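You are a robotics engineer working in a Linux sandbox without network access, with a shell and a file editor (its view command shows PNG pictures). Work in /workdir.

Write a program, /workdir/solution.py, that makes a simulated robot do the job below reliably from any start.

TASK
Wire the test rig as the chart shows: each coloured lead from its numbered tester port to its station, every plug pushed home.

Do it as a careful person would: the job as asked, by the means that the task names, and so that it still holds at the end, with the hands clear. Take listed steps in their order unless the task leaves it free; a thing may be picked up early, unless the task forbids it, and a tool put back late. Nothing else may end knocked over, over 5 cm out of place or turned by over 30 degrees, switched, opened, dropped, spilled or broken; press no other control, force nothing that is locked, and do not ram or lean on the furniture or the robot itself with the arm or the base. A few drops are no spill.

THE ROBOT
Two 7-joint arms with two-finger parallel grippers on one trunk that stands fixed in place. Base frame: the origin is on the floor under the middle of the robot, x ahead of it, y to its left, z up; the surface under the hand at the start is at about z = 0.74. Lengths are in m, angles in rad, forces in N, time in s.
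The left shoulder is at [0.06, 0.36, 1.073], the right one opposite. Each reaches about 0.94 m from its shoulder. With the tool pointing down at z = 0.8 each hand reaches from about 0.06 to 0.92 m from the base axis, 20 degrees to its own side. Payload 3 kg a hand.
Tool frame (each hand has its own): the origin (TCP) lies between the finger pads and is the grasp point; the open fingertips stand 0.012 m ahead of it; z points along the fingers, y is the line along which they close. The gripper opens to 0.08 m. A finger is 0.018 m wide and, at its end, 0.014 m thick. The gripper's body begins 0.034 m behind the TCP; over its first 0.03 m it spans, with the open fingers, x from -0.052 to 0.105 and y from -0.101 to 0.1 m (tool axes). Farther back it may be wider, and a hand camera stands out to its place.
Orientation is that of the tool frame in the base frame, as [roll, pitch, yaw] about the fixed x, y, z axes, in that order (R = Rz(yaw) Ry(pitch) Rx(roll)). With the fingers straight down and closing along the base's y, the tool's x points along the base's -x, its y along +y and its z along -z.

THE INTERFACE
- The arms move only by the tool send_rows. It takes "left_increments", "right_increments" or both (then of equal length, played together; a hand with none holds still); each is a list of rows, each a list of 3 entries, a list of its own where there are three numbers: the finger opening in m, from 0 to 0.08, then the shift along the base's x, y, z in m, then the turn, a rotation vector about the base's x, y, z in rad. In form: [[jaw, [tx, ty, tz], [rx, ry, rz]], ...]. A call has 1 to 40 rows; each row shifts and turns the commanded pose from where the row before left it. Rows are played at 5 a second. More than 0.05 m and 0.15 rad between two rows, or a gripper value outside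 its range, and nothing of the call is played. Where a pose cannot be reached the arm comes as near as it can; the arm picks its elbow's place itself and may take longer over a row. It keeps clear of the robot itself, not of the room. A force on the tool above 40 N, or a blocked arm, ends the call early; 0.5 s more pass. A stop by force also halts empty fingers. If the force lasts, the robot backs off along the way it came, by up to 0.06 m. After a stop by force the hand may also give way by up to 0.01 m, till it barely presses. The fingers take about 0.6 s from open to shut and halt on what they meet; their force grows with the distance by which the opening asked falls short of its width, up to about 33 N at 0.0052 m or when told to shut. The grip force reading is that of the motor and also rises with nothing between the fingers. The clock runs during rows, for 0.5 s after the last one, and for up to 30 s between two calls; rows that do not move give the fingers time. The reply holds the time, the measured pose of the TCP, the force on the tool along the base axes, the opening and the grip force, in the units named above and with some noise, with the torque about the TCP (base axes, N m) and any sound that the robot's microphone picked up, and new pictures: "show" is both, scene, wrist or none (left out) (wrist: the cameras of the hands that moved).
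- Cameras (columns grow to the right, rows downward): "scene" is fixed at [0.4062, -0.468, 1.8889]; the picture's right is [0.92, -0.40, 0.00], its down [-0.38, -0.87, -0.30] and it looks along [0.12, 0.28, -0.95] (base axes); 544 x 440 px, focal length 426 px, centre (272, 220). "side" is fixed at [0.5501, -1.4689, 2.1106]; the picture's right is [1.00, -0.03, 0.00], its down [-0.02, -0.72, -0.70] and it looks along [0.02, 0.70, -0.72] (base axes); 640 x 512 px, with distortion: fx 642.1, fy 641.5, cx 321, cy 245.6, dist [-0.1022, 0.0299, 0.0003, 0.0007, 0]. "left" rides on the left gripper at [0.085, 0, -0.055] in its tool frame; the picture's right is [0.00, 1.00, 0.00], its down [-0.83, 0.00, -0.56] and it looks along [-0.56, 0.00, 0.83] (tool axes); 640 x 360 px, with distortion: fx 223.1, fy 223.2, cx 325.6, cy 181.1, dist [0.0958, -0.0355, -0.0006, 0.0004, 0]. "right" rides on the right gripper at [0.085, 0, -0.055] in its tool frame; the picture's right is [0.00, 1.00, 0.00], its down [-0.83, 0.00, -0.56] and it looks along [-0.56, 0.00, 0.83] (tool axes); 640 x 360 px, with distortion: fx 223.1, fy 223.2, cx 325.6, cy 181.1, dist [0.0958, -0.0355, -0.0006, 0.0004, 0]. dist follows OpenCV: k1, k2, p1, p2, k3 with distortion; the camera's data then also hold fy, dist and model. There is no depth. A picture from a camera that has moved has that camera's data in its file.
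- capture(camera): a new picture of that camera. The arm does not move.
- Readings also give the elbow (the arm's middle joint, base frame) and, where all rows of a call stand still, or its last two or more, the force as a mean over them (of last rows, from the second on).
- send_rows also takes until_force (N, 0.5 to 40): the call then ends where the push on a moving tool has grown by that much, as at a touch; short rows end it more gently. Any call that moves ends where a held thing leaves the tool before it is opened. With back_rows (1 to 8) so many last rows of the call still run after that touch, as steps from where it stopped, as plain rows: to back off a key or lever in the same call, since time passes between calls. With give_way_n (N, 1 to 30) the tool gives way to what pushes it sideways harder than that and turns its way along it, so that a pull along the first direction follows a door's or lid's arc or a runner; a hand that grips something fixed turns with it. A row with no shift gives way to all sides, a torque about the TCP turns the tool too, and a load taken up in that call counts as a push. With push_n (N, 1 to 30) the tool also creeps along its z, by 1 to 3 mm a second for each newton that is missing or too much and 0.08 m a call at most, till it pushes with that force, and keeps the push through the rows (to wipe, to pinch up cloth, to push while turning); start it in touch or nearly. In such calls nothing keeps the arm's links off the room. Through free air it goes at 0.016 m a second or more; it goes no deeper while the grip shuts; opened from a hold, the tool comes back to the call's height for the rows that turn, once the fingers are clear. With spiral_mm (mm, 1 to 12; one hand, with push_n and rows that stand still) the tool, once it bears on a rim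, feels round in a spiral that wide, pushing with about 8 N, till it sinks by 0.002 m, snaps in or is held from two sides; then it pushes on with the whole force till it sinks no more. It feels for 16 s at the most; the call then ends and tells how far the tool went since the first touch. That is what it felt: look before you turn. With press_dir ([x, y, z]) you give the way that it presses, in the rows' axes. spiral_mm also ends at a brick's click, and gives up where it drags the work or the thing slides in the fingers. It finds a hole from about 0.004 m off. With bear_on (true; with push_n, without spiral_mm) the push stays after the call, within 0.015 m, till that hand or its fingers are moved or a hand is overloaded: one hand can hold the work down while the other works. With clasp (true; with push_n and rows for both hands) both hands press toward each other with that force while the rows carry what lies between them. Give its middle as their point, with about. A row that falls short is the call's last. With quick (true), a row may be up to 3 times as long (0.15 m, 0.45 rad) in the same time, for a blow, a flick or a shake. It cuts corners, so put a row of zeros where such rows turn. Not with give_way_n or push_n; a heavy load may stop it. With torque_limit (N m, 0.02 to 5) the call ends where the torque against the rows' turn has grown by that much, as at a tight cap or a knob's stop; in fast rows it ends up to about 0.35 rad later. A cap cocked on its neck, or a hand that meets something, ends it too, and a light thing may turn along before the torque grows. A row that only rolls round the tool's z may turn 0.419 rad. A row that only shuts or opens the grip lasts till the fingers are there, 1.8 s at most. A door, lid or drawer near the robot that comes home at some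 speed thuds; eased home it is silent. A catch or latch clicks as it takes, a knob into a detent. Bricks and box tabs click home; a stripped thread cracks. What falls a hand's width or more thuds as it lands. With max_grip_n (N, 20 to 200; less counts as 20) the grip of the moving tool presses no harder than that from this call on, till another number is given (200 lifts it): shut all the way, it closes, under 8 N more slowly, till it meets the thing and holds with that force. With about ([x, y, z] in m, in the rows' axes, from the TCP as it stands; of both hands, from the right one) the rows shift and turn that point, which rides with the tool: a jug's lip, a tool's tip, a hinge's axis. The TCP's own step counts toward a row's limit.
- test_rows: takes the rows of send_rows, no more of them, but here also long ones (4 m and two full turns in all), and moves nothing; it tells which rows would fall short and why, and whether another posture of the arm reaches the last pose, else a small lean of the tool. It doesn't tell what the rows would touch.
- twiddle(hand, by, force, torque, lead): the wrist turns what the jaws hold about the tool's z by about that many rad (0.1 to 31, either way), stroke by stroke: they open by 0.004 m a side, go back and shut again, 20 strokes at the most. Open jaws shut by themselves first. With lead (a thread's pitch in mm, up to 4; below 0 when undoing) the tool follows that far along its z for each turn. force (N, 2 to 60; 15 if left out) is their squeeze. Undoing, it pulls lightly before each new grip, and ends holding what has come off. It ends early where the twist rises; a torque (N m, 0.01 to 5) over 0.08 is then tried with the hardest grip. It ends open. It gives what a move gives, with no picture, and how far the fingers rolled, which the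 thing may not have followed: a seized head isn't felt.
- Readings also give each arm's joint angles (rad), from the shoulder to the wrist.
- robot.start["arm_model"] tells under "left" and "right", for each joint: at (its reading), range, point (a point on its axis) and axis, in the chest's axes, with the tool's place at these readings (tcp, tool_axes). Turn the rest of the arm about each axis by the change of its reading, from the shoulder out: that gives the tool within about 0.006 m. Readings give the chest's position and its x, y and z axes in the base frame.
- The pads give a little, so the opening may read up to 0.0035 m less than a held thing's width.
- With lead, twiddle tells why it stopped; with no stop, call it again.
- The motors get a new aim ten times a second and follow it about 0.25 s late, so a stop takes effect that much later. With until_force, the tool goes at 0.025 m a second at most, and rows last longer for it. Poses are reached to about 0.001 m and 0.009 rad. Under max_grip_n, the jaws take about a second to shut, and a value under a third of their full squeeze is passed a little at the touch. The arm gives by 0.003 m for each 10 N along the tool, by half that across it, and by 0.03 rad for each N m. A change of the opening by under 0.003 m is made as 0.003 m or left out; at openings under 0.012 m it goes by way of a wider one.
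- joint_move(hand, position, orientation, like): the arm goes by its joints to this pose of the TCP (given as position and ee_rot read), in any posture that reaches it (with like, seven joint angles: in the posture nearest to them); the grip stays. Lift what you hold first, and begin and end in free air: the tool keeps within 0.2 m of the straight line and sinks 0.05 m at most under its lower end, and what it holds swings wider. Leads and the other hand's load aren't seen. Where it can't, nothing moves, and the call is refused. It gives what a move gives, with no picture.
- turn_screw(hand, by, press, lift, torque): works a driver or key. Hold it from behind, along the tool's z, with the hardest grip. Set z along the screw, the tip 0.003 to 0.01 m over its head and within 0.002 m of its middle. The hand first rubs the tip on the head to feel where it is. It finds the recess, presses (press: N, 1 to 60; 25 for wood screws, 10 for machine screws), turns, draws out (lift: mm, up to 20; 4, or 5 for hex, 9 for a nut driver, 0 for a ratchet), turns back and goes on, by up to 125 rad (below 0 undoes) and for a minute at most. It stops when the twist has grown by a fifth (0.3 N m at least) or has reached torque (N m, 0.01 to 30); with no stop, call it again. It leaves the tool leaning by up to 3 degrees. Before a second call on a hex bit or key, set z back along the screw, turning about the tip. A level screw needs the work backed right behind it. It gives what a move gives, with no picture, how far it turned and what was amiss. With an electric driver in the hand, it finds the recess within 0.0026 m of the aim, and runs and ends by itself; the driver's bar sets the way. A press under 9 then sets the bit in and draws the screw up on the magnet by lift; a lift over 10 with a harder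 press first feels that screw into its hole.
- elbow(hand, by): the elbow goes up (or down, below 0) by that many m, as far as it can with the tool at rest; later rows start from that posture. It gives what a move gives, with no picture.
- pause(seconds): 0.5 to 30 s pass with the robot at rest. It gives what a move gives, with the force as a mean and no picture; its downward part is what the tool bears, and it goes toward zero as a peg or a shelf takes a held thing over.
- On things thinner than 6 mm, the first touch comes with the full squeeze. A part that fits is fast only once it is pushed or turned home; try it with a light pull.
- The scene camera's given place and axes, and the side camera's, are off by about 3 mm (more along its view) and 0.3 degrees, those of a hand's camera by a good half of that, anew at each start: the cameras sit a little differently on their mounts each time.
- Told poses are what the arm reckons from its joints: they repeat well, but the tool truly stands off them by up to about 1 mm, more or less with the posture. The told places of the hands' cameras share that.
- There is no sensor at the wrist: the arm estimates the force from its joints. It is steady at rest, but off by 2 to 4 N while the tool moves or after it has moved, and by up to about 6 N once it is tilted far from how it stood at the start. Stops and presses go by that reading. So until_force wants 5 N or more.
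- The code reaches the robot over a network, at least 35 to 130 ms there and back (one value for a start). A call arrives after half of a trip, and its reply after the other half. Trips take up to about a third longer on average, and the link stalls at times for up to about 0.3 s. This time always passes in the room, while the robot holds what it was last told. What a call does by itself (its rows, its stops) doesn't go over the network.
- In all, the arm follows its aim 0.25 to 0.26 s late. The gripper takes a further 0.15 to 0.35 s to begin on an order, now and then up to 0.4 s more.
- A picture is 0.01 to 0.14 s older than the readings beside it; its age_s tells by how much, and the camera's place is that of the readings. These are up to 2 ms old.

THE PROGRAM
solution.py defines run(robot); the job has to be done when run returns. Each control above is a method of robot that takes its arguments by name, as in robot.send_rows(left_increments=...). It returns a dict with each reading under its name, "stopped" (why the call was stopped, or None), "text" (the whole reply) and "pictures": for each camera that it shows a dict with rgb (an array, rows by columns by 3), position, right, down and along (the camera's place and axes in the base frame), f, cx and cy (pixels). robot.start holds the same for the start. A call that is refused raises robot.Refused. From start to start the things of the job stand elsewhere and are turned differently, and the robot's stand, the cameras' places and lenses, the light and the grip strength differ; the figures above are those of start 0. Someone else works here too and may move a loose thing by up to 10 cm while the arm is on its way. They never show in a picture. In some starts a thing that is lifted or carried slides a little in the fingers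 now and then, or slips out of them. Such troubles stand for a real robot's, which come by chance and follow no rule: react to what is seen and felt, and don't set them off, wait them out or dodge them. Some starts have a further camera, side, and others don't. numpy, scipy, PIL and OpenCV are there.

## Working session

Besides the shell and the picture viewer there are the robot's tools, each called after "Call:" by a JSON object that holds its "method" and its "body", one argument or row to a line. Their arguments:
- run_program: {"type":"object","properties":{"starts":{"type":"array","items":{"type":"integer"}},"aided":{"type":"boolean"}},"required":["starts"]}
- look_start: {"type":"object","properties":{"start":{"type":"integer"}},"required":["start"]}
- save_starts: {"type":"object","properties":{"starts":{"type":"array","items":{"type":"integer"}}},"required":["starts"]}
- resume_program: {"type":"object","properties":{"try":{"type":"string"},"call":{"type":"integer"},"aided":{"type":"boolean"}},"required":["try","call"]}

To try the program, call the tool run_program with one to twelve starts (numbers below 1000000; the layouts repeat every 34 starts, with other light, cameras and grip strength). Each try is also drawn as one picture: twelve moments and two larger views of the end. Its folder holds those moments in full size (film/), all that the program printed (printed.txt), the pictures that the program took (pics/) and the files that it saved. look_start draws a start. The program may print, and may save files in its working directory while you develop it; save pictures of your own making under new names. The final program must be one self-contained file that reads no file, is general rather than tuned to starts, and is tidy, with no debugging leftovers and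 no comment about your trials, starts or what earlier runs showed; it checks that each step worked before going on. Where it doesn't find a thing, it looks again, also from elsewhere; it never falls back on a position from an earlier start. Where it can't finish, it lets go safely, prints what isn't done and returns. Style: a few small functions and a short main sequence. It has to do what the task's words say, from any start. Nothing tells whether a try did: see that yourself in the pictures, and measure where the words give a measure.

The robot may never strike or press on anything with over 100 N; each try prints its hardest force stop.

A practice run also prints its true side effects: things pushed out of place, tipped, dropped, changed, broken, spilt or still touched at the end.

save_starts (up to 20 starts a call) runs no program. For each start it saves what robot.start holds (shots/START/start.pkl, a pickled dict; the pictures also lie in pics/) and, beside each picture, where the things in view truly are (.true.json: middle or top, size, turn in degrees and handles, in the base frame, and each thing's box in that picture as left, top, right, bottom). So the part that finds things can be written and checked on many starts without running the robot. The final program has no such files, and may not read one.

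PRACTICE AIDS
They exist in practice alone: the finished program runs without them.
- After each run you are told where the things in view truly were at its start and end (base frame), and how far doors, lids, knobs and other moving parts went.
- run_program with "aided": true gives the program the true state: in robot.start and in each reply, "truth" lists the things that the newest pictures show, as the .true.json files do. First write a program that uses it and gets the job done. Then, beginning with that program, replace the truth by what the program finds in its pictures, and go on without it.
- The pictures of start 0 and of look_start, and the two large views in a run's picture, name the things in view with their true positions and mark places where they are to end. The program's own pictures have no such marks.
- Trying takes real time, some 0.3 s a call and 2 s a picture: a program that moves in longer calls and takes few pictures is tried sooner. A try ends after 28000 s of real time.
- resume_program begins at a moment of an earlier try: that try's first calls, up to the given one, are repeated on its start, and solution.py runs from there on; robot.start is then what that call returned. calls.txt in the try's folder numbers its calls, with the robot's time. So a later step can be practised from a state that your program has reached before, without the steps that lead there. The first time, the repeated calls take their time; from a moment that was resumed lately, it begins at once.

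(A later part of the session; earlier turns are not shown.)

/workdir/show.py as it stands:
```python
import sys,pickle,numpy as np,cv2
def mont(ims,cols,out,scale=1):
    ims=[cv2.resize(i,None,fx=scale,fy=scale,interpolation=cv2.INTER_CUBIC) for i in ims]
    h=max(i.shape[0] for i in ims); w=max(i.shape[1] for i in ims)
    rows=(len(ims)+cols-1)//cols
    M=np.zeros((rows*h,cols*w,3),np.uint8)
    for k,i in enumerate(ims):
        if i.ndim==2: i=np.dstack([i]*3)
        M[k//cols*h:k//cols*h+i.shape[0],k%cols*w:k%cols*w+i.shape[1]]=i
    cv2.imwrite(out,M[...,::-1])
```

```bash
cd /workdir; cat tl.py maps.py; nproc; free -g
```

```text
import pickle,time,glob
exec(''.join(open(f).read() for f in sorted(glob.glob('src/[a-y]_*.py'))))
from show import mont
_d=open('exp/dbg.py').read(); exec(_d[_d.index('PAL='):_d.index('def savemap')])
np.set_printoptions(suppress=True,linewidth=200,precision=4)
def load(run):
    L=pickle.load(open(f'runs/{run}/log.pkl','rb'))
    return L,[View(l[1],l[0],l[2],l[3]) for l in L['views']],Rig(*L['rig'])
import sys,glob,cv2
from show import mont
fs=[f for a in sys.argv[3:] for f in sorted(glob.glob(a))]
mont([cv2.imread(f)[...,::-1] for f in fs],int(sys.argv[1]),'v/a.png',float(sys.argv[2]))
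2
               total        used        free      shared  buff/cache   available
Mem:               3           0           3           0           0           3
Swap:              0           0           0
```

```bash
cd /workdir; python maps.py 2 0.9 'runs/013_start6/map0[0-7].png'; cp v/a.png v/b.png;  python maps.py 2 0.9 'runs/013_start0/map1[4-9].png' 'runs/013_start0/map2[0-9].png'; ls runs/013_start0; grep -n "test " runs/013_start0/out.txt | tail -20
```

```text
calls.txt
film
film.png
log.pkl
map00.png
map01.png
map02.png
map03.png
map04.png
map05.png
map06.png
map07.png
map08.png
map09.png
map10.png
map11.png
map12.png
map13.png
map14.png
map15.png
map16.png
map17.png
map18.png
map19.png
map20.png
map21.png
map22.png
map23.png
map24.png
map25.png
map26.png
map27.png
map28.png
map29.png
map30.png
out.txt
pics
printed.txt
solution.py
136:   test left_ left hand would fall short: row 2 (row 2: the arm is stretched; short by 0.009 m and 0.017 rad; another postur
230:   test left_ left hand would fall short: row 2 (row 2: the arm is stretched; short by 0.009 m and 0.017 rad; another postur
339:   test left_ left hand would fall short: row 2 (row 2: the arm would meet the other arm; short by 0.008 m and 0.017 rad; an
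521:   test left_ left hand would fall short: row 8 (row 8: the arm would meet the other arm; short by 0.044 m and 0.0 rad; anot
522:   test left_ left hand would fall short: row 9 (row 9: the arm would meet the other arm; short by 0.096 m and 0.0 rad; anot
542:   test left_ left hand would fall short: row 3, 4, 5, 6, 7, 8, 9 (row 3: the arm would meet the other arm; short by 0.095 m
595:   test left_ left hand would fall short: row 3, 4, 5, 6, 7, 8, 9 (row 3: the arm would meet the other arm; short by 0.106 m
596:   test left_ left hand would fall short: row 9 (row 9: the arm would meet the other arm; short by 0.1 m and 0.0 rad; anothe
597:   test left_ left hand would fall short: row 9 (row 9: the arm would meet the other arm; short by 0.077 m and 0.0 rad; anot
616:   test left_ left hand would fall short: row 3, 4, 5, 6, 7, 8, 9 (row 3: the arm would meet the other arm; short by 0.174 m
617:   test left_ left hand would fall short: row 8 (row 8: the arm would meet the other arm; short by 0.06 m and 0.0 rad; anoth
618:   test left_ left hand would fall short: row 8 (row 8: the arm would meet the other arm; short by 0.036 m and 0.0 rad; anot
637:   test left_ left hand would fall short: row 3, 4, 5, 8, 9 (row 3: the arm would meet the other arm; short by 0.107 m and 0
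```

View /workdir/v/b.png

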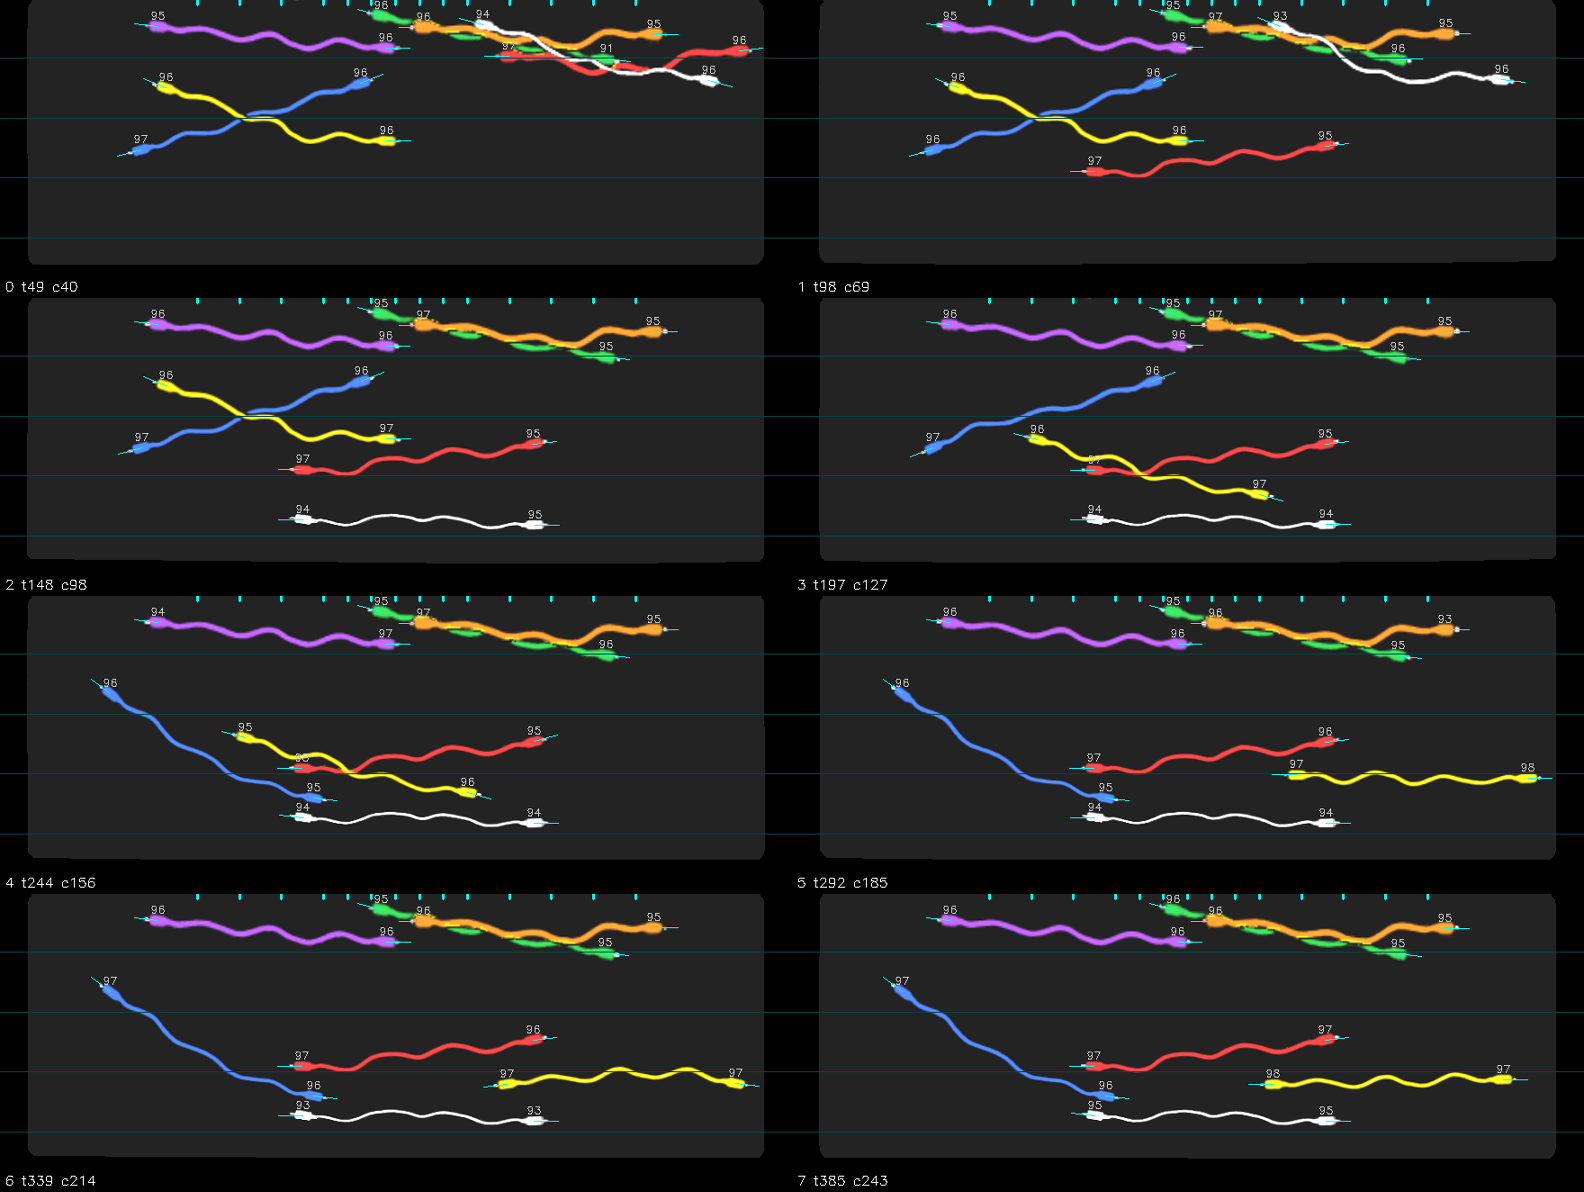

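View /workdir/v/a.png

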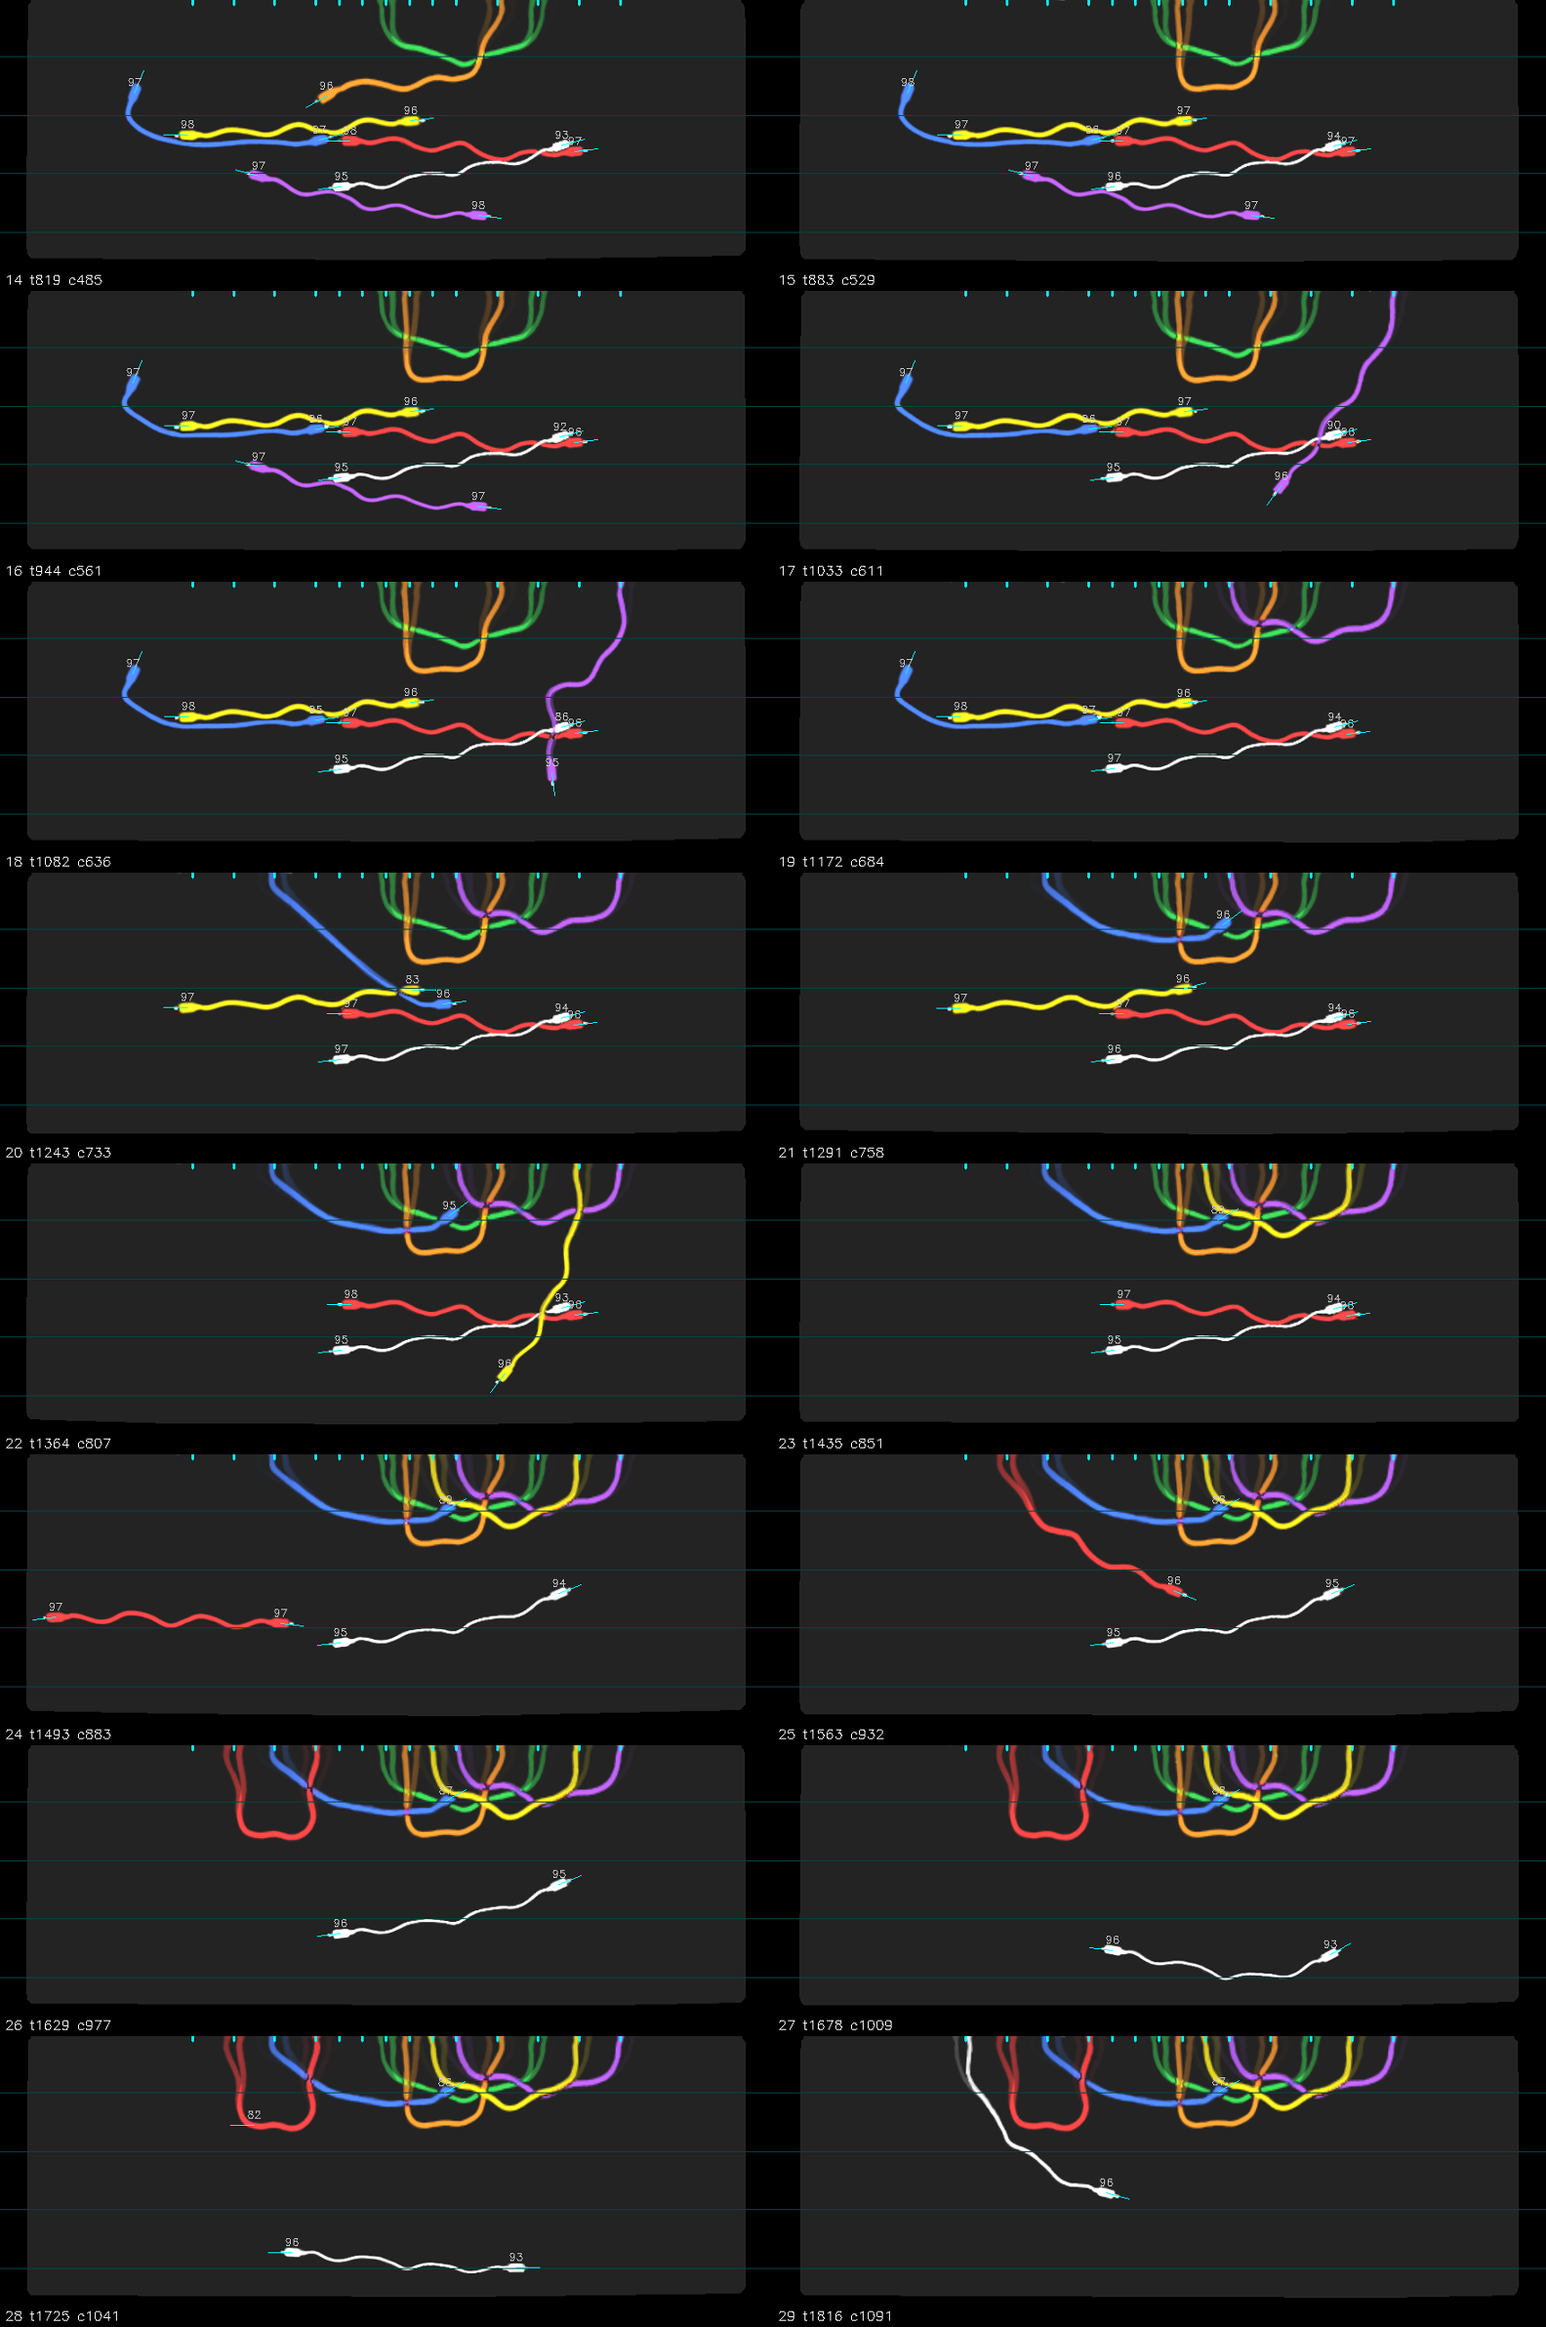

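```bash
cd /workdir; sed -n '/^MAP 19 /,/^MAP 21 /p' runs/013_start0/out.txt | cut -c1-220; echo; sed -n '/^PICK left white \[0.411/,/^PICK right green/p' runs/013_start1/out.txt | grep -v "0.36 *-*0.42\|1.129" | cut -c1-200 | head -90; python maps.py 2 0.9 'runs/013_start1/map1[3-9].png' 'runs/013_start1/map2[0-2].png'
```

```text
MAP 19 t1172 c684
PICK left blue [0.16  0.432 0.007] -0.39
   move left t 1177.6 [ 0.571  0.289  0.846 -0.394  0.1  ] err [ 0.5 -0.4  0.8 -3.5 -6. ] F [-0.3  1.   1.2] w 0.0264 q [-0.1  0.3  0.2  2.4 -0.1  0.4 -0.2] 
 fit 0.95 [-0.   0.7  0. ] -0.04 z 0.745
   move left t 1180.0 [ 0.553  0.297  0.801 -0.432  0.524] err [-0.1 -0.7  0.4  0.6  5.4] F [ 1.7  0.9 -0.2] w 0.0264 q [-0.4  0.5  0.4  2.6 -0.1 -0.4 -0.4] 
 fit 0.94 [-0.8  0.3  1.4] -0.01 z 0.7464
   move left t 1182.0 [ 0.552  0.298  0.801 -0.438  0.524] err [-0.1 -0.3  0.5 -2.2 -3.6] F [ 1.1  1.7 -1.1] w 0.0264 q [-0.4  0.5  0.4  2.6 -0.1 -0.4 -0.4] 
   move left t 1183.0 [ 0.552  0.298  0.774 -0.438  0.524] err [ 0.  -0.2  0.1 -2.2 -3.6] F [ 0.1  1.8 -0.8] w 0.0264 q [-0.3  0.6  0.4  2.6 -0.1 -0.5 -0.4] 
   move left t 1185.6 [ 0.552  0.298  0.756 -0.438  0.524] err [-0.1  0.   0.1  2.8  4.4] F [ 0.   1.  -1.2] w 0.0264 q [-0.3  0.7  0.3  2.6 -0.1 -0.5 -0.4] 
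 hold [-4.5 -0.  14.3] w 0.0128 grip 33.4
   move left t 1191.1 [ 0.443  0.348  1.126 -0.435  0.1  ] err [-1.3 -0.8 -0.4  1.2 -2. ] F [ 0.5  0.7 -1.3] w 0.0128 q [-0.2 -0.6  0.2  2.5  0.2  1.1 -0.6] 
   move left t 1196.0 [ 0.538 -0.223  1.128  0.499  0.2  ] err [ 0.3 -0.9  0.2 -5.8  4. ] F [ 0.2  2.6 -0.9] w 0.0128 q [ 0.6  0.9  0.7  0.8 -0.7  1.7  1.6] 
   move left t 1201.9 [ 0.664  0.05   0.823 -0.001  0.524] err [ 0.7 -0.5 -0.9  4.6 -1.6] F [0.5 0.1 0.7] w 0.0128 q [-0.   0.7  0.5  1.9 -1.5  0.5  1.6] 
 socket 9 [-0. -0.  1.]
   move left t 1203.7 [ 0.674  0.05   0.789 -0.001  0.524] err [-0.2 -0.8  0.6 -4.5 -1.6] F [ 2.3  1.3 -0.8] w 0.0128 q [ 0.   0.8  0.5  1.8 -1.5  0.5  1.6] 
   move left t 1204.5 [ 0.686  0.05   0.789 -0.001  0.524] err [ 0.8  1.3 -0.9 -4.   0.4] F [-0.2  0.8 -1. ] w 0.0128 q [ 0.   0.9  0.5  1.7 -1.5  0.5  1.6] 
   move left t 1205.4 [ 0.686  0.05   0.789 -0.001  0.524] err [-0.5 -0.5 -0.1  3.6  1.4] F [ 0.3  0.8 -1.1] w 0.0128 q [ 0.   0.9  0.5  1.7 -1.5  0.5  1.6] 
 PUSH True -11.4:1 -10.3:0 -9.4:3 -8.3:5 -7.8:6 -7.4:9 -5.9:8 -5.2:11 -4.4:14 -1.0:10* -0.3:12 -0.2:16 | yz [-0.2 -0.4] Fyz [-6.3 -2.8] w 0.0128
   move left t 1224.5 [ 0.679  0.05   0.809 -0.001  0.524] err [-0.3 -0.2 -0.2  4.2 -0.6] F [ 0.1  0.9 -0.8] w 0.0228 q [-0.   0.8  0.5  1.8 -1.5  0.5  1.6] 
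   move left t 1226.2 [0.628 0.05  0.98  0.003 0.1  ] err [ 0.6 -0.1  0.  -1.4  3. ] F [ 0.2  0.6 -1.4] w 0.0228 q [-0.3  0.6  1.   1.8 -0.6  1.   0.9] 
   move left t 1229.4 [0.36  0.42  1.073 0.    0.   ] err [-0.9  0.1 -0.5 -0.4  2. ] F [0.  1.  0.6] w 0.0796 q [-0.7 -0.9  0.4  2.8  0.3  1.2 -0.5] 
   move left t 1232.1 [ 0.433 -0.02   1.128 -0.001 -0.1  ] err [ -0.1   0.4   0.8   3.5 -10. ] F [-1.4  0.5  0.3] w 0.0796 q [-0.9 -0.5  1.4  1.9  0.5  1.4  0.4] 
   move left t 1234.7 [ 0.433  0.24   1.128 -0.001 -0.1  ] err [ 0.6  0.1 -0.6 -7.4  1. ] F [0.2 0.  0.1] w 0.0796 q [-0.6 -0.7  0.8  2.3  0.4  1.4 -0.1] 
   move left t 1237.5 [0.36  0.42  1.073 0.    0.   ] err [-0.9  0.1  0.7 -0.4 -4. ] F [0.1 0.3 0. ] w 0.0796 q [-0.7 -0.9  0.4  2.8  0.3  1.2 -0.5] 
   move right t 1239.2 [ 0.432 -0.26   1.128 -0.001 -0.1  ] err [ 0.6 -0.  -0.  -2.7 -1. ] F [ 1.1 -1.7 -0.7] w 0.08 q [ 0.4 -0.5 -0.1  2.4 -0.   1.3  0.3] 
   move right t 1241.8 [ 0.432 -0.52   1.128 -0.001 -0.1  ] err [ 0.2 -0.6  0.5  1.7 -5. ] F [ 1.7 -0.1  1.3] w 0.08 q [ 0.2 -0.5 -0.5  2.3 -0.2  1.4 -0.2] 
   move right t 1244.4 [ 0.36  -0.42   1.073  0.     0.   ] err [-0.6  0.2 -0.6 -5.6 -0. ] F [ 0.9 -1.3  1.5] w 0.08 q [ 0.2 -0.8 -0.3  2.8 -0.3  1.2  0. ] 
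MAP 20 t1243 c733
PINCH left blue [0.172 0.031 0.015] -2.27 0.018
   move left t 1251.3 [ 0.538 -0.124  0.843 -2.266  0.1  ] err [ 0.1 -0.6 -0.9  0.9  7. ] F [-0.2  1.2  0.9] w 0.018 q [ 0.2  0.9  0.7  1.7 -0.6  0.9 -1.2] 
   move left t 1253.4 [ 0.548 -0.107  0.798 -2.266  0.   ] err [ 0.1  0.6 -0.1  4.7 -0. ] F [-1.9 -0.3  0.5] w 0.018 q [ 0.2  0.9  0.6  1.7 -0.7  0.8 -1.1] 
   move left t 1254.5 [ 0.548 -0.107  0.771 -2.266  0.   ] err [ 0.1 -0.1 -0.4 -4.3 -2. ] F [ 0.6  1.4 -1.1] w 0.018 q [ 0.2  1.   0.6  1.6 -0.7  0.8 -1.1] 
   move left t 1256.9 [ 0.548 -0.107  0.753 -2.266  0.   ] err [ 0.4 -0.7  0.1  0.7  0. ] F [0.3 0.3 2.5] w 0.018 q [ 0.2  1.   0.6  1.6 -0.7  0.8 -1.1] 
 w 0.0024
   move left t 1268.2 [ 0.63  -0.088  0.765 -2.266  0.   ] err [-1.2  0.8 -0.7  0.7 -2. ] F [-1.   1.3  1.1] w 0.0024 q [ 0.2  1.1  0.6  1.4 -0.7  0.9 -1.3] 
   !! 1271.8  thud
   move left t 1271.8 [ 0.66  -0.049  0.98  -2.266  0.1  ] err [ 0.8  0.3  0.4 -3.   1. ] F [-1.2  0.5 -0.1] w 0.0184 q [ 0.   0.8  0.8  1.3 -0.5  1.2 -1.5] 
   move left t 1276.3 [0.36  0.42  1.073 0.    0.   ] err [-1.9 -1.3  0.3  5.6  4. ] F [-1.  -1.9 -0.1] w 0.08 q [-0.7 -0.9  0.4  2.8  0.4  1.2 -0.5] 
   move left t 1279.1 [ 0.433 -0.02   1.128 -0.001 -0.1  ] err [ 0.1 -0.4  0.2 -1.6 -3. ] F [-1.9  0.7 -1.8] w 0.08 q [-0.9 -0.5  1.4  1.9  0.6  1.5  0.4] 
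   move left t 1281.8 [ 0.433  0.24   1.128 -0.001 -0.1  ] err [-0.5  1.2  0.5 -4.9 -1. ] F [-0.5  0.5  0.3] w 0.08 q [-0.7 -0.7  0.8  2.3  0.5  1.5 -0.1] 
   move left t 1284.4 [0.36  0.42  1.073 0.    0.   ] err [-0.3 -0.4  0.1  0.4  0. ] F [-0.3  0.3 -0.2] w 0.08 q [-0.7 -0.9  0.4  2.8  0.4  1.2 -0.5] 
   move right t 1286.8 [ 0.432 -0.26   1.128 -0.001 -0.1  ] err [ 0.6 -1.5  0.5 -1.1  2. ] F [ 2.2 -0.8  0.5] w 0.08 q [ 0.4 -0.5 -0.1  2.4 -0.   1.3  0.3] 
   move right t 1290.2 [ 0.432 -0.52   1.128 -0.001 -0.1  ] err [ 0.3  0.1 -0.3  3.9 -1. ] F [0.6 2.  0.5] w 0.08 q [ 0.2 -0.5 -0.5  2.3 -0.2  1.3 -0.2] 
   move right t 1292.6 [ 0.36  -0.42   1.073  0.     0.   ] err [ 0.9  0.2 -0.3 -5.6  3. ] F [ 2.  -0.9  1.1] w 0.08 q [ 0.2 -0.8 -0.3  2.8 -0.2  1.2  0. ] 
MAP 21 t1291 c758

PICK left white [0.411 0.077 0.007] 1.57
   move left t 821.6 [ 0.362 -0.006  0.846  1.573  0.1  ] err [-0.3 -0.3  1.1 -2.5  6. ] F [0.8 0.9 1.5] w 0.0263 q [-0.9 -0.7  1.9  2.4  0.9  0.9  1.8] 
 fit 0.92 [ 0.3 -1.6  0. ] 0.02 z 0.7464
   move left t 823.9 [ 0.362 -0.027  0.801  1.595  0.524] err [ 0.4  0.4  0.3 -3.3 -3.6] F [-0.1  1.1  1.2] w 0.0263 q [-1.  -1.2  2.   2.   0.8  1.3  2. ] 
 fit 0.92 [-0.1 -0.5  0.7] -0.0 z 0.7471
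   move left t 825.8 [ 0.362 -0.028  0.802  1.591  0.524] err [-0.2  0.  -0.1  0.3  1.4] F [0.  0.8 1.6] w 0.0263 q [-1.  -1.2  1.9  2.   0.8  1.3  2. ] 
   move left t 826.8 [ 0.362 -0.028  0.775  1.591  0.524] err [ 0.2 -0.2 -0.   0.3  1.4] F [-0.1  0.9  2.9] w 0.0263 q [-1.  -1.3  2.   2.   0.9  1.3  2. ] 
   move left t 829.1 [ 0.362 -0.028  0.757  1.591  0.524] err [ 0.3  0.5 -0.1  0.3  1.4] F [-0.1  1.4  1.9] w 0.0263 q [-1.  -1.3  2.   2.   0.9  1.3  2. ] 
 hold [-4.3  0.  14. ] w 0.0128 grip 31.9
   move left t 834.5 [ 0.365 -0.147  1.127  1.592  0.1  ] err [ 0.1 -0.1  0.4  4.7 12. ] F [ 0.4 -0.3 -0.9] w 0.0128 q [-1.  -1.   1.4  1.6  0.8  1.7  2.1] 
   move left t 844.0 [0.713 0.24  0.824 0.003 0.524] err [-1.2 -0.4 -0.6  1.1  0.4] F [-0.7  1.6  3.7] w 0.0128 q [-2.2 -0.8  2.5  1.9  1.4  0.2 -0.8] 
 socket 7 [-0.   0.5  0.7]
   move left t 845.8 [0.723 0.24  0.79  0.003 0.524] err [ 0.  -0.8 -0.4  1.7  3.4] F [0.  1.3 1.9] w 0.0128 q [-2.2 -1.   2.5  1.8  1.6  0.2 -0.9] 
   move left t 846.6 [0.735 0.24  0.79  0.003 0.524] err [-0.6  0.5 -0.1 -1.3 -3.6] F [0.4 1.5 4.3] w 0.0128 q [-2.2 -1.   2.4  1.8  1.5  0.3 -0.8] 
 PUSH False -11.3:0 -9.8:1 -8.6:2 -7.7:5 -6.7:7 -5.7:9 -5.3:12 -4.8:16 -4.2:20 -3.9:23 | yz [-0.4  0.1] Fyz [ 0.  -2.3] w 0.0128
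   SPIRAL time_s: 877.5 | left_position: [0.7444, 0.2385, 0.7879] | left_ee_rot: [3.098, 0.524, 3.136] | left_wrist_force: [-7.4, 9.6, 5.3] | left_mean force: [-9.63, 2.12, 3.03] | left_torque: [0.07,
 PUSH True -3.0:12 -2.5:14 1.4:10* 1.7:11 1.7:14 2.3:20 | yz [-1.6 -2.6] Fyz [-7.6 -2. ] w 0.0128
   move left t 888.4 [0.728 0.24  0.81  0.003 0.524] err [ -1.8  -6.4  -0.7 -12.5  -1.6] F [0.1 1.  4.1] w 0.0218 q [-2.1 -1.   2.4  1.8  1.5  0.3 -0.8] SHORT
   move left t 890.0 [ 0.676  0.234  0.98  -0.01   0.1  ] err [ 0.2 -0.2  0.5  2.2  1. ] F [-0.5  0.4  1.3] w 0.0218 q [-1.9 -0.7  1.9  1.9  0.8  1.  -0.3] 
MAP 15 t906 c589
PINCH left white [0.122 0.12  0.014] -1.85 0.018
   move left t 913.2 [ 0.644  0.011  0.843 -1.855  0.1  ] err [ 0.1 -0.8  1.   1.8  0. ] F [-0.9 -1.6  2.3] w 0.0177 q [-2.  -0.9  2.4  1.7  0.8  0.9 -1.8] 
   move left t 915.1 [ 0.645  0.031  0.798 -1.855  0.   ] err [-0.2  0.4  0.1  1.2 -0. ] F [-0.1 -1.4  3. ] w 0.0177 q [-2.  -1.   2.4  1.6  0.8  0.9 -1.8] 
   move left t 916.1 [ 0.645  0.031  0.771 -1.855  0.   ] err [-0.4 -0.5 -0.3  1.2 -2. ] F [-0.6  0.1  2.5] w 0.0177 q [-2.  -1.   2.4  1.6  0.8  0.8 -1.8] 
   move left t 918.5 [ 0.645  0.031  0.753 -1.855  0.   ] err [-0.2  0.3 -0.3  1.2  5. ] F [-0.7  1.9  0.7] w 0.0177 q [-2.  -1.   2.4  1.6  0.9  0.8 -1.8] 
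 w 0.0026
   move left t 929.9 [ 0.618  0.11   0.765 -1.855  0.   ] err [ 0.9 -0.6  0.9  1.2 -2. ] F [ 0.5 -0.1  2. ] w 0.0026 q [-2.  -0.9  2.4  1.9  0.9  0.7 -2. ] 
   move left t 932.9 [ 0.632  0.158  0.98  -1.854  0.1  ] err [-0.1 -0.3 -0.9 -1.8 -4. ] F [ 2.  -0.2  0. ] w 0.0176 q [-1.9 -0.5  2.1  1.9  0.6  1.  -1.9] 
MAP 16 t950 c614
PINCH left white [0.198 0.148 0.014] -1.23 0.018
   move left t 955.9 [ 0.581  0.039  0.843 -1.229  0.1  ] err [-0.  -0.9  0.4  5.   0. ] F [-0.2  2.1  0.8] w 0.0176 q [-1.7 -0.9  2.1  2.   1.1  0.9 -1.3] 
   move left t 957.8 [ 0.576  0.059  0.798 -1.229  0.   ] err [ 0.3  0.3 -0.2  0.3  1. ] F [ 1.5 -0.2  2.1] w 0.0176 q [-1.7 -0.9  2.2  1.9  1.1  0.9 -1.3] 
   move left t 958.8 [ 0.576  0.059  0.771 -1.229  0.   ] err [-0.3 -0.6  0.  -1.7  1. ] F [-0.5  0.2  1.8] w 0.0176 q [-1.7 -1.   2.2  1.9  1.1  0.8 -1.4] 
   move left t 961.4 [ 0.576  0.059  0.753 -1.229  0.   ] err [-0.   0.5 -0.1 -1.7  1. ] F [ 0.5 -0.2  0.6] w 0.0176 q [-1.7 -1.   2.2  1.9  1.1  0.8 -1.4] 
 w 0.0027
   move left t 972.4 [ 0.633  0.033  0.765 -2.162  0.   ] err [-0.5 -0.  -0.8  5.  -2. ] F [0.5 0.3 0.6] w 0.0027 q [-1.9 -1.   2.3  1.7  0.9  0.9 -2.2] 
   move left t 975.9 [ 0.66   0.074  0.98  -2.157  0.1  ] err [ 0.8  0.6  0.8 -2.3 -1. ] F [ 0.8 -1.2  0.9] w 0.0178 q [-1.9 -0.7  2.1  1.6  0.7  1.2 -2.2] 
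MAP 17 t993 c639
PINCH left white [0.143 0.216 0.014] -1.28 0.018
   move left t 1000.0 [ 0.634  0.107  0.843 -1.276  0.1  ] err [-0.4 -0.   1.   4.9 -3. ] F [0.9 0.2 1.6] w 0.0181 q [-1.8 -0.9  2.1  1.9  1.1  1.  -1.5] 
   move left t 1001.9 [ 0.629  0.126  0.798 -1.276  0.   ] err [0.8 0.1 0.2 3.8 7. ] F [-0.5 -0.2  1.3] w 0.0181 q [-1.8 -1.   2.1  1.9  1.1  0.9 -1.5] 
   move left t 1002.9 [ 0.629  0.126  0.771 -1.276  0.   ] err [-0.3 -0.6 -0.7 -4.3 -2. ] F [ 1.  -0.5  1.4] w 0.0181 q [-1.9 -1.1  2.2  1.8  1.1  0.9 -1.5] 
   move left t 1005.3 [ 0.629  0.126  0.753 -1.276  0.   ] err [ 0.2  0.9  1.   3.7 -2. ] F [ 2.1 -0.5  2.1] w 0.0181 q [-1.9 -1.1  2.2  1.8  1.2  0.9 -1.5] 
 w 0.0029
   move left t 1014.6 [ 0.674  0.114  0.765 -1.276  0.   ] err [-1.1  0.7  0.  -5.3 -2. ] F [0.1 0.6 2. ] w 0.0029 q [-2.  -1.1  2.2  1.7  1.1  1.  -1.5] 
   move left t 1018.0 [ 0.658  0.162  0.98  -1.28   0.1  ] err [-0.4 -0.2  0.  -0.8  5. ] F [-0.5  0.8  0.2] w 0.0179 q [-1.8 -0.8  1.9  1.9  0.9  1.2 -1.5] 
MAP 18 t1034 c663
PINCH left white [0.16  0.201 0.014] -1.67 0.018
   move left t 1041.2 [ 0.61   0.091  0.843 -1.672  0.1  ] err [0.1 0.2 1.2 0.4 6. ] F [0.8 0.  2.3] w 0.0184 q [-1.8 -0.9  2.1  1.9  1.1  1.  -1.9] 
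   move left t 1043.1 [ 0.611  0.111  0.798 -1.672  0.   ] err [-0.4  0.5 -0.5  0.8 -3. ] F [ 0.8 -0.7  0.8] w 0.0184 q [-1.8 -1.   2.1  1.9  1.1  0.9 -1.9] 
   move left t 1044.1 [ 0.611  0.111  0.771 -1.672  0.   ] err [ 0.2 -0.5  0.3  0.8 -3. ] F [0.7 0.4 1.4] w 0.0184 q [-1.8 -1.   2.2  1.9  1.1  0.9 -1.9] 
   move left t 1046.7 [ 0.611  0.111  0.753 -1.672  0.   ] err [0.6 0.2 0.4 0.8 3. ] F [0.5 0.9 1.6] w 0.0184 q [-1.8 -1.1  2.2  1.9  1.2  0.9 -1.9] 
 w 0.0026
   !! 1056.5 stopped in row 39 (left hand): the force on the tool changed by as much as was asked; the commanded pose now l None
   move left t 1056.5 [ 0.683  0.107  0.765 -1.672  0.   ] err [ 0.7  0.3 19.4  2.9  7. ] F [0.3 0.  2.8] w 0.0026 q [-2.  -1.1  2.2  1.6  1.1  1.  -1.8] SHORT
   move left t 1059.7 [ 0.688  0.158  0.98  -1.669  0.1  ] err [-0.6  0.3 -1.  -5.9 -2. ] F [ 0.1 -0.9  1.7] w 0.0176 q [-1.9 -0.8  2.   1.7  0.9  1.3 -1.9] 
MAP 19 t1078 c687
PINCH left white [0.134 0.123 0.014] -1.92 0.018
   move left t 1085.5 [ 0.631  0.014  0.843 -1.923  0.1  ] err [ 1.6 -0.5  1.5  4.1 -2. ] F [ 0.7 -0.6  2.1] w 0.0181 q [-1.8 -1.   2.1  1.7  1.1  1.1 -2. ] 
   move left t 1087.5 [ 0.637  0.033  0.798 -1.923  0.   ] err [ 0.3 -0.2 -0.2 -3.3  2. ] F [0.6 0.3 0.6] w 0.0181 q [-1.8 -1.1  2.1  1.7  1.1  1.  -2. ] 
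   move left t 1088.6 [ 0.637  0.033  0.771 -1.923  0.   ] err [ 0.7 -0.7 -0.3  1.7 -4. ] F [ 0.1 -0.6  1.8] w 0.0181 q [-1.8 -1.2  2.1  1.6  1.2  1.  -2. ] 
   move left t 1091.0 [ 0.637  0.033  0.753 -1.923  0.   ] err [-0.6  1.1  0.2  3.7 -4. ] F [0.9 0.  1.3] w 0.0181 q [-1.8 -1.2  2.2  1.6  1.2  1.  -2. ] 
 w 0.0025
   move left t 1098.1 [ 0.638  0.041  0.765 -2.162  0.   ] err [-0.4 -0.2 -0.4 -2.   7. ] F [-0.1  0.2  2.7] w 0.0025 q [-1.8 -1.2  2.2  1.7  1.1  1.  -2.3] 
   move left t 1101.5 [ 0.666  0.082  0.98  -2.164  0.1  ] err [-0.1 -0.3  0.1 -4.2 -1. ] F [ 1.1 -2.   0.8] w 0.0175 q [-1.8 -0.9  1.9  1.6  0.9  1.3 -2.3] 
MAP 20 t1120 c711
PINCH left white [0.168 0.042 0.014] -1.96 0.026
   move left t 1128.1 [ 0.597 -0.067  0.843 -1.961  0.1  ] err [-0.2  0.9  0.4  0.  -7. ] F [-0.3 -0.1  0.1] w 0.0261 q [-1.6 -1.2  2.   1.6  1.3  1.2 -1.9] 
   move left t 1130.0 [ 0.605 -0.048  0.798 -1.961  0.   ] err [ 0.8  0.1  0.3 -4.8  5. ] F [-0.2 -1.3  0.4] w 0.0261 q [-1.7 -1.3  2.   1.6  1.2  1.2 -1.9] 
   move left t 1131.0 [ 0.605 -0.048  0.771 -1.961  0.   ] err [-0.5 -0.5 -0.1  4.2 -3. ] F [ 1.  -0.8  1.4] w 0.0261 q [-1.7 -1.3  2.   1.6  1.3  1.1 -1.9] 
   move left t 1133.3 [ 0.605 -0.048  0.753 -1.961  0.   ] err [ 0.7  0.5 -0.5 -2.8 -3. ] F [ 0.6 -1.1  1.6] w 0.0261 q [-1.7 -1.3  2.   1.5  1.3  1.1 -1.9] 
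 w 0.013
   move left t 1141.3 [ 0.585 -0.038  0.765 -2.162  0.   ] err [ 0.8  0.7  1.  -1.1  7. ] F [ 0.8 -1.6  0.4] w 0.013 q [-1.6 -1.3  2.   1.6  1.3  1.1 -2.1] 
   move left t 1144.5 [ 0.614  0.004  0.98  -2.163  0.1  ] err [-0.3 -0.5 -0.1 -1.6 -4. ] F [-0.1 -0.6  0.1] w 0.026 q [-1.6 -1.   1.8  1.7  1.1  1.4 -2.2] 
MAP 21 t1165 c735
PICK left white [0.19  0.046 0.007] -2.09
   move left t 1173.1 [ 0.578 -0.052  0.846 -2.092  0.1  ] err [ 0.8  0.   0.  -0.3  1. ] F [ 0.5 -1.5  2.4] w 0.0255 q [-1.6 -1.2  1.9  1.7  1.3  1.3 -2.1] 
 fit 0.93 [-0.5  1.6  0. ] 0.06 z 0.7464
   move left t 1175.5 [ 0.587 -0.033  0.801 -2.029  0.524] err [-0.2  0.2  0.3  2.1 -1.6] F [ 1.  -2.8  1.3] w 0.0255 q [-1.8 -1.1  2.1  1.7  1.6  1.4 -2.3] 
 fit 0.94 [0.1 0.2 0.5] -0.0 z 0.7469
   move left t 1177.4 [ 0.587 -0.032  0.802 -2.033  0.524] err [-0.4  0.2 -0.3  5.1 -1.6] F [ 1.  -2.7  1.1] w 0.0255 q [-1.8 -1.1  2.1  1.7  1.6  1.4 -2.3] 
   move left t 1178.4 [ 0.587 -0.032  0.775 -2.033  0.524] err [ 0.5 -0.2  0.  -3.9 -1.6] F [ 0.1 -2.9  0.2] w 0.0255 q [-1.8 -1.2  2.1  1.7  1.6  1.4 -2.3] 
   move left t 1181.0 [ 0.587 -0.032  0.757 -2.033  0.524] err [ 0.9  0.1  0.1 -3.9 -1.6] F [ 0.7 -2.8 -0.8] w 0.0255 q [-1.8 -1.2  2.1  1.7  1.6  1.3 -2.3] 
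 hold [-4.8 -0.  14.5] w 0.0129 grip 32.6
   move left t 1188.8 [ 0.713 -0.01   0.824  0.003  0.524] err [-0.8 -0.9 -0.9 -3.5  0.4] F [-1.2  1.   3. ] w 0.0128 q [-1.6 -1.5  1.9  1.6  1.5  0.7 -0.1] 
 socket 1 [ 0.  -0.1  0.6]
   move left t 1190.6 [ 0.723 -0.01   0.79   0.003  0.524] err [-0.1 -0.6  0.3 -4.9 -1.6] F [ 1.  -0.5  1.9] w 0.0128 q [-1.7 -1.5  2.   1.5  1.5  0.7 -0. ] 
   move left t 1191.4 [ 0.735 -0.01   0.79   0.003  0.524] err [ 0.   0.9  0.1 -1.4 -3.6] F [0.1 1.4 1.5] w 0.0128 q [-1.8 -1.5  2.   1.4  1.4  0.7 -0. ] 
   move left t 1192.3 [ 0.735 -0.01   0.79   0.003  0.524] err [-0.6 -0.6 -0.6  6.2  3.4] F [0.5 2.4 1.7] w 0.0128 q [-1.8 -1.5  2.   1.4  1.4  0.6 -0. ] 
   move left t 1193.0 [ 0.735 -0.01   0.79   0.003  0.524] err [ 0.4  0.4  0.3 -0.9 -3.6] F [0.6 1.7 1.6] w 0.0128 q [-1.8 -1.5  2.   1.4  1.4  0.6 -0. ] 
```

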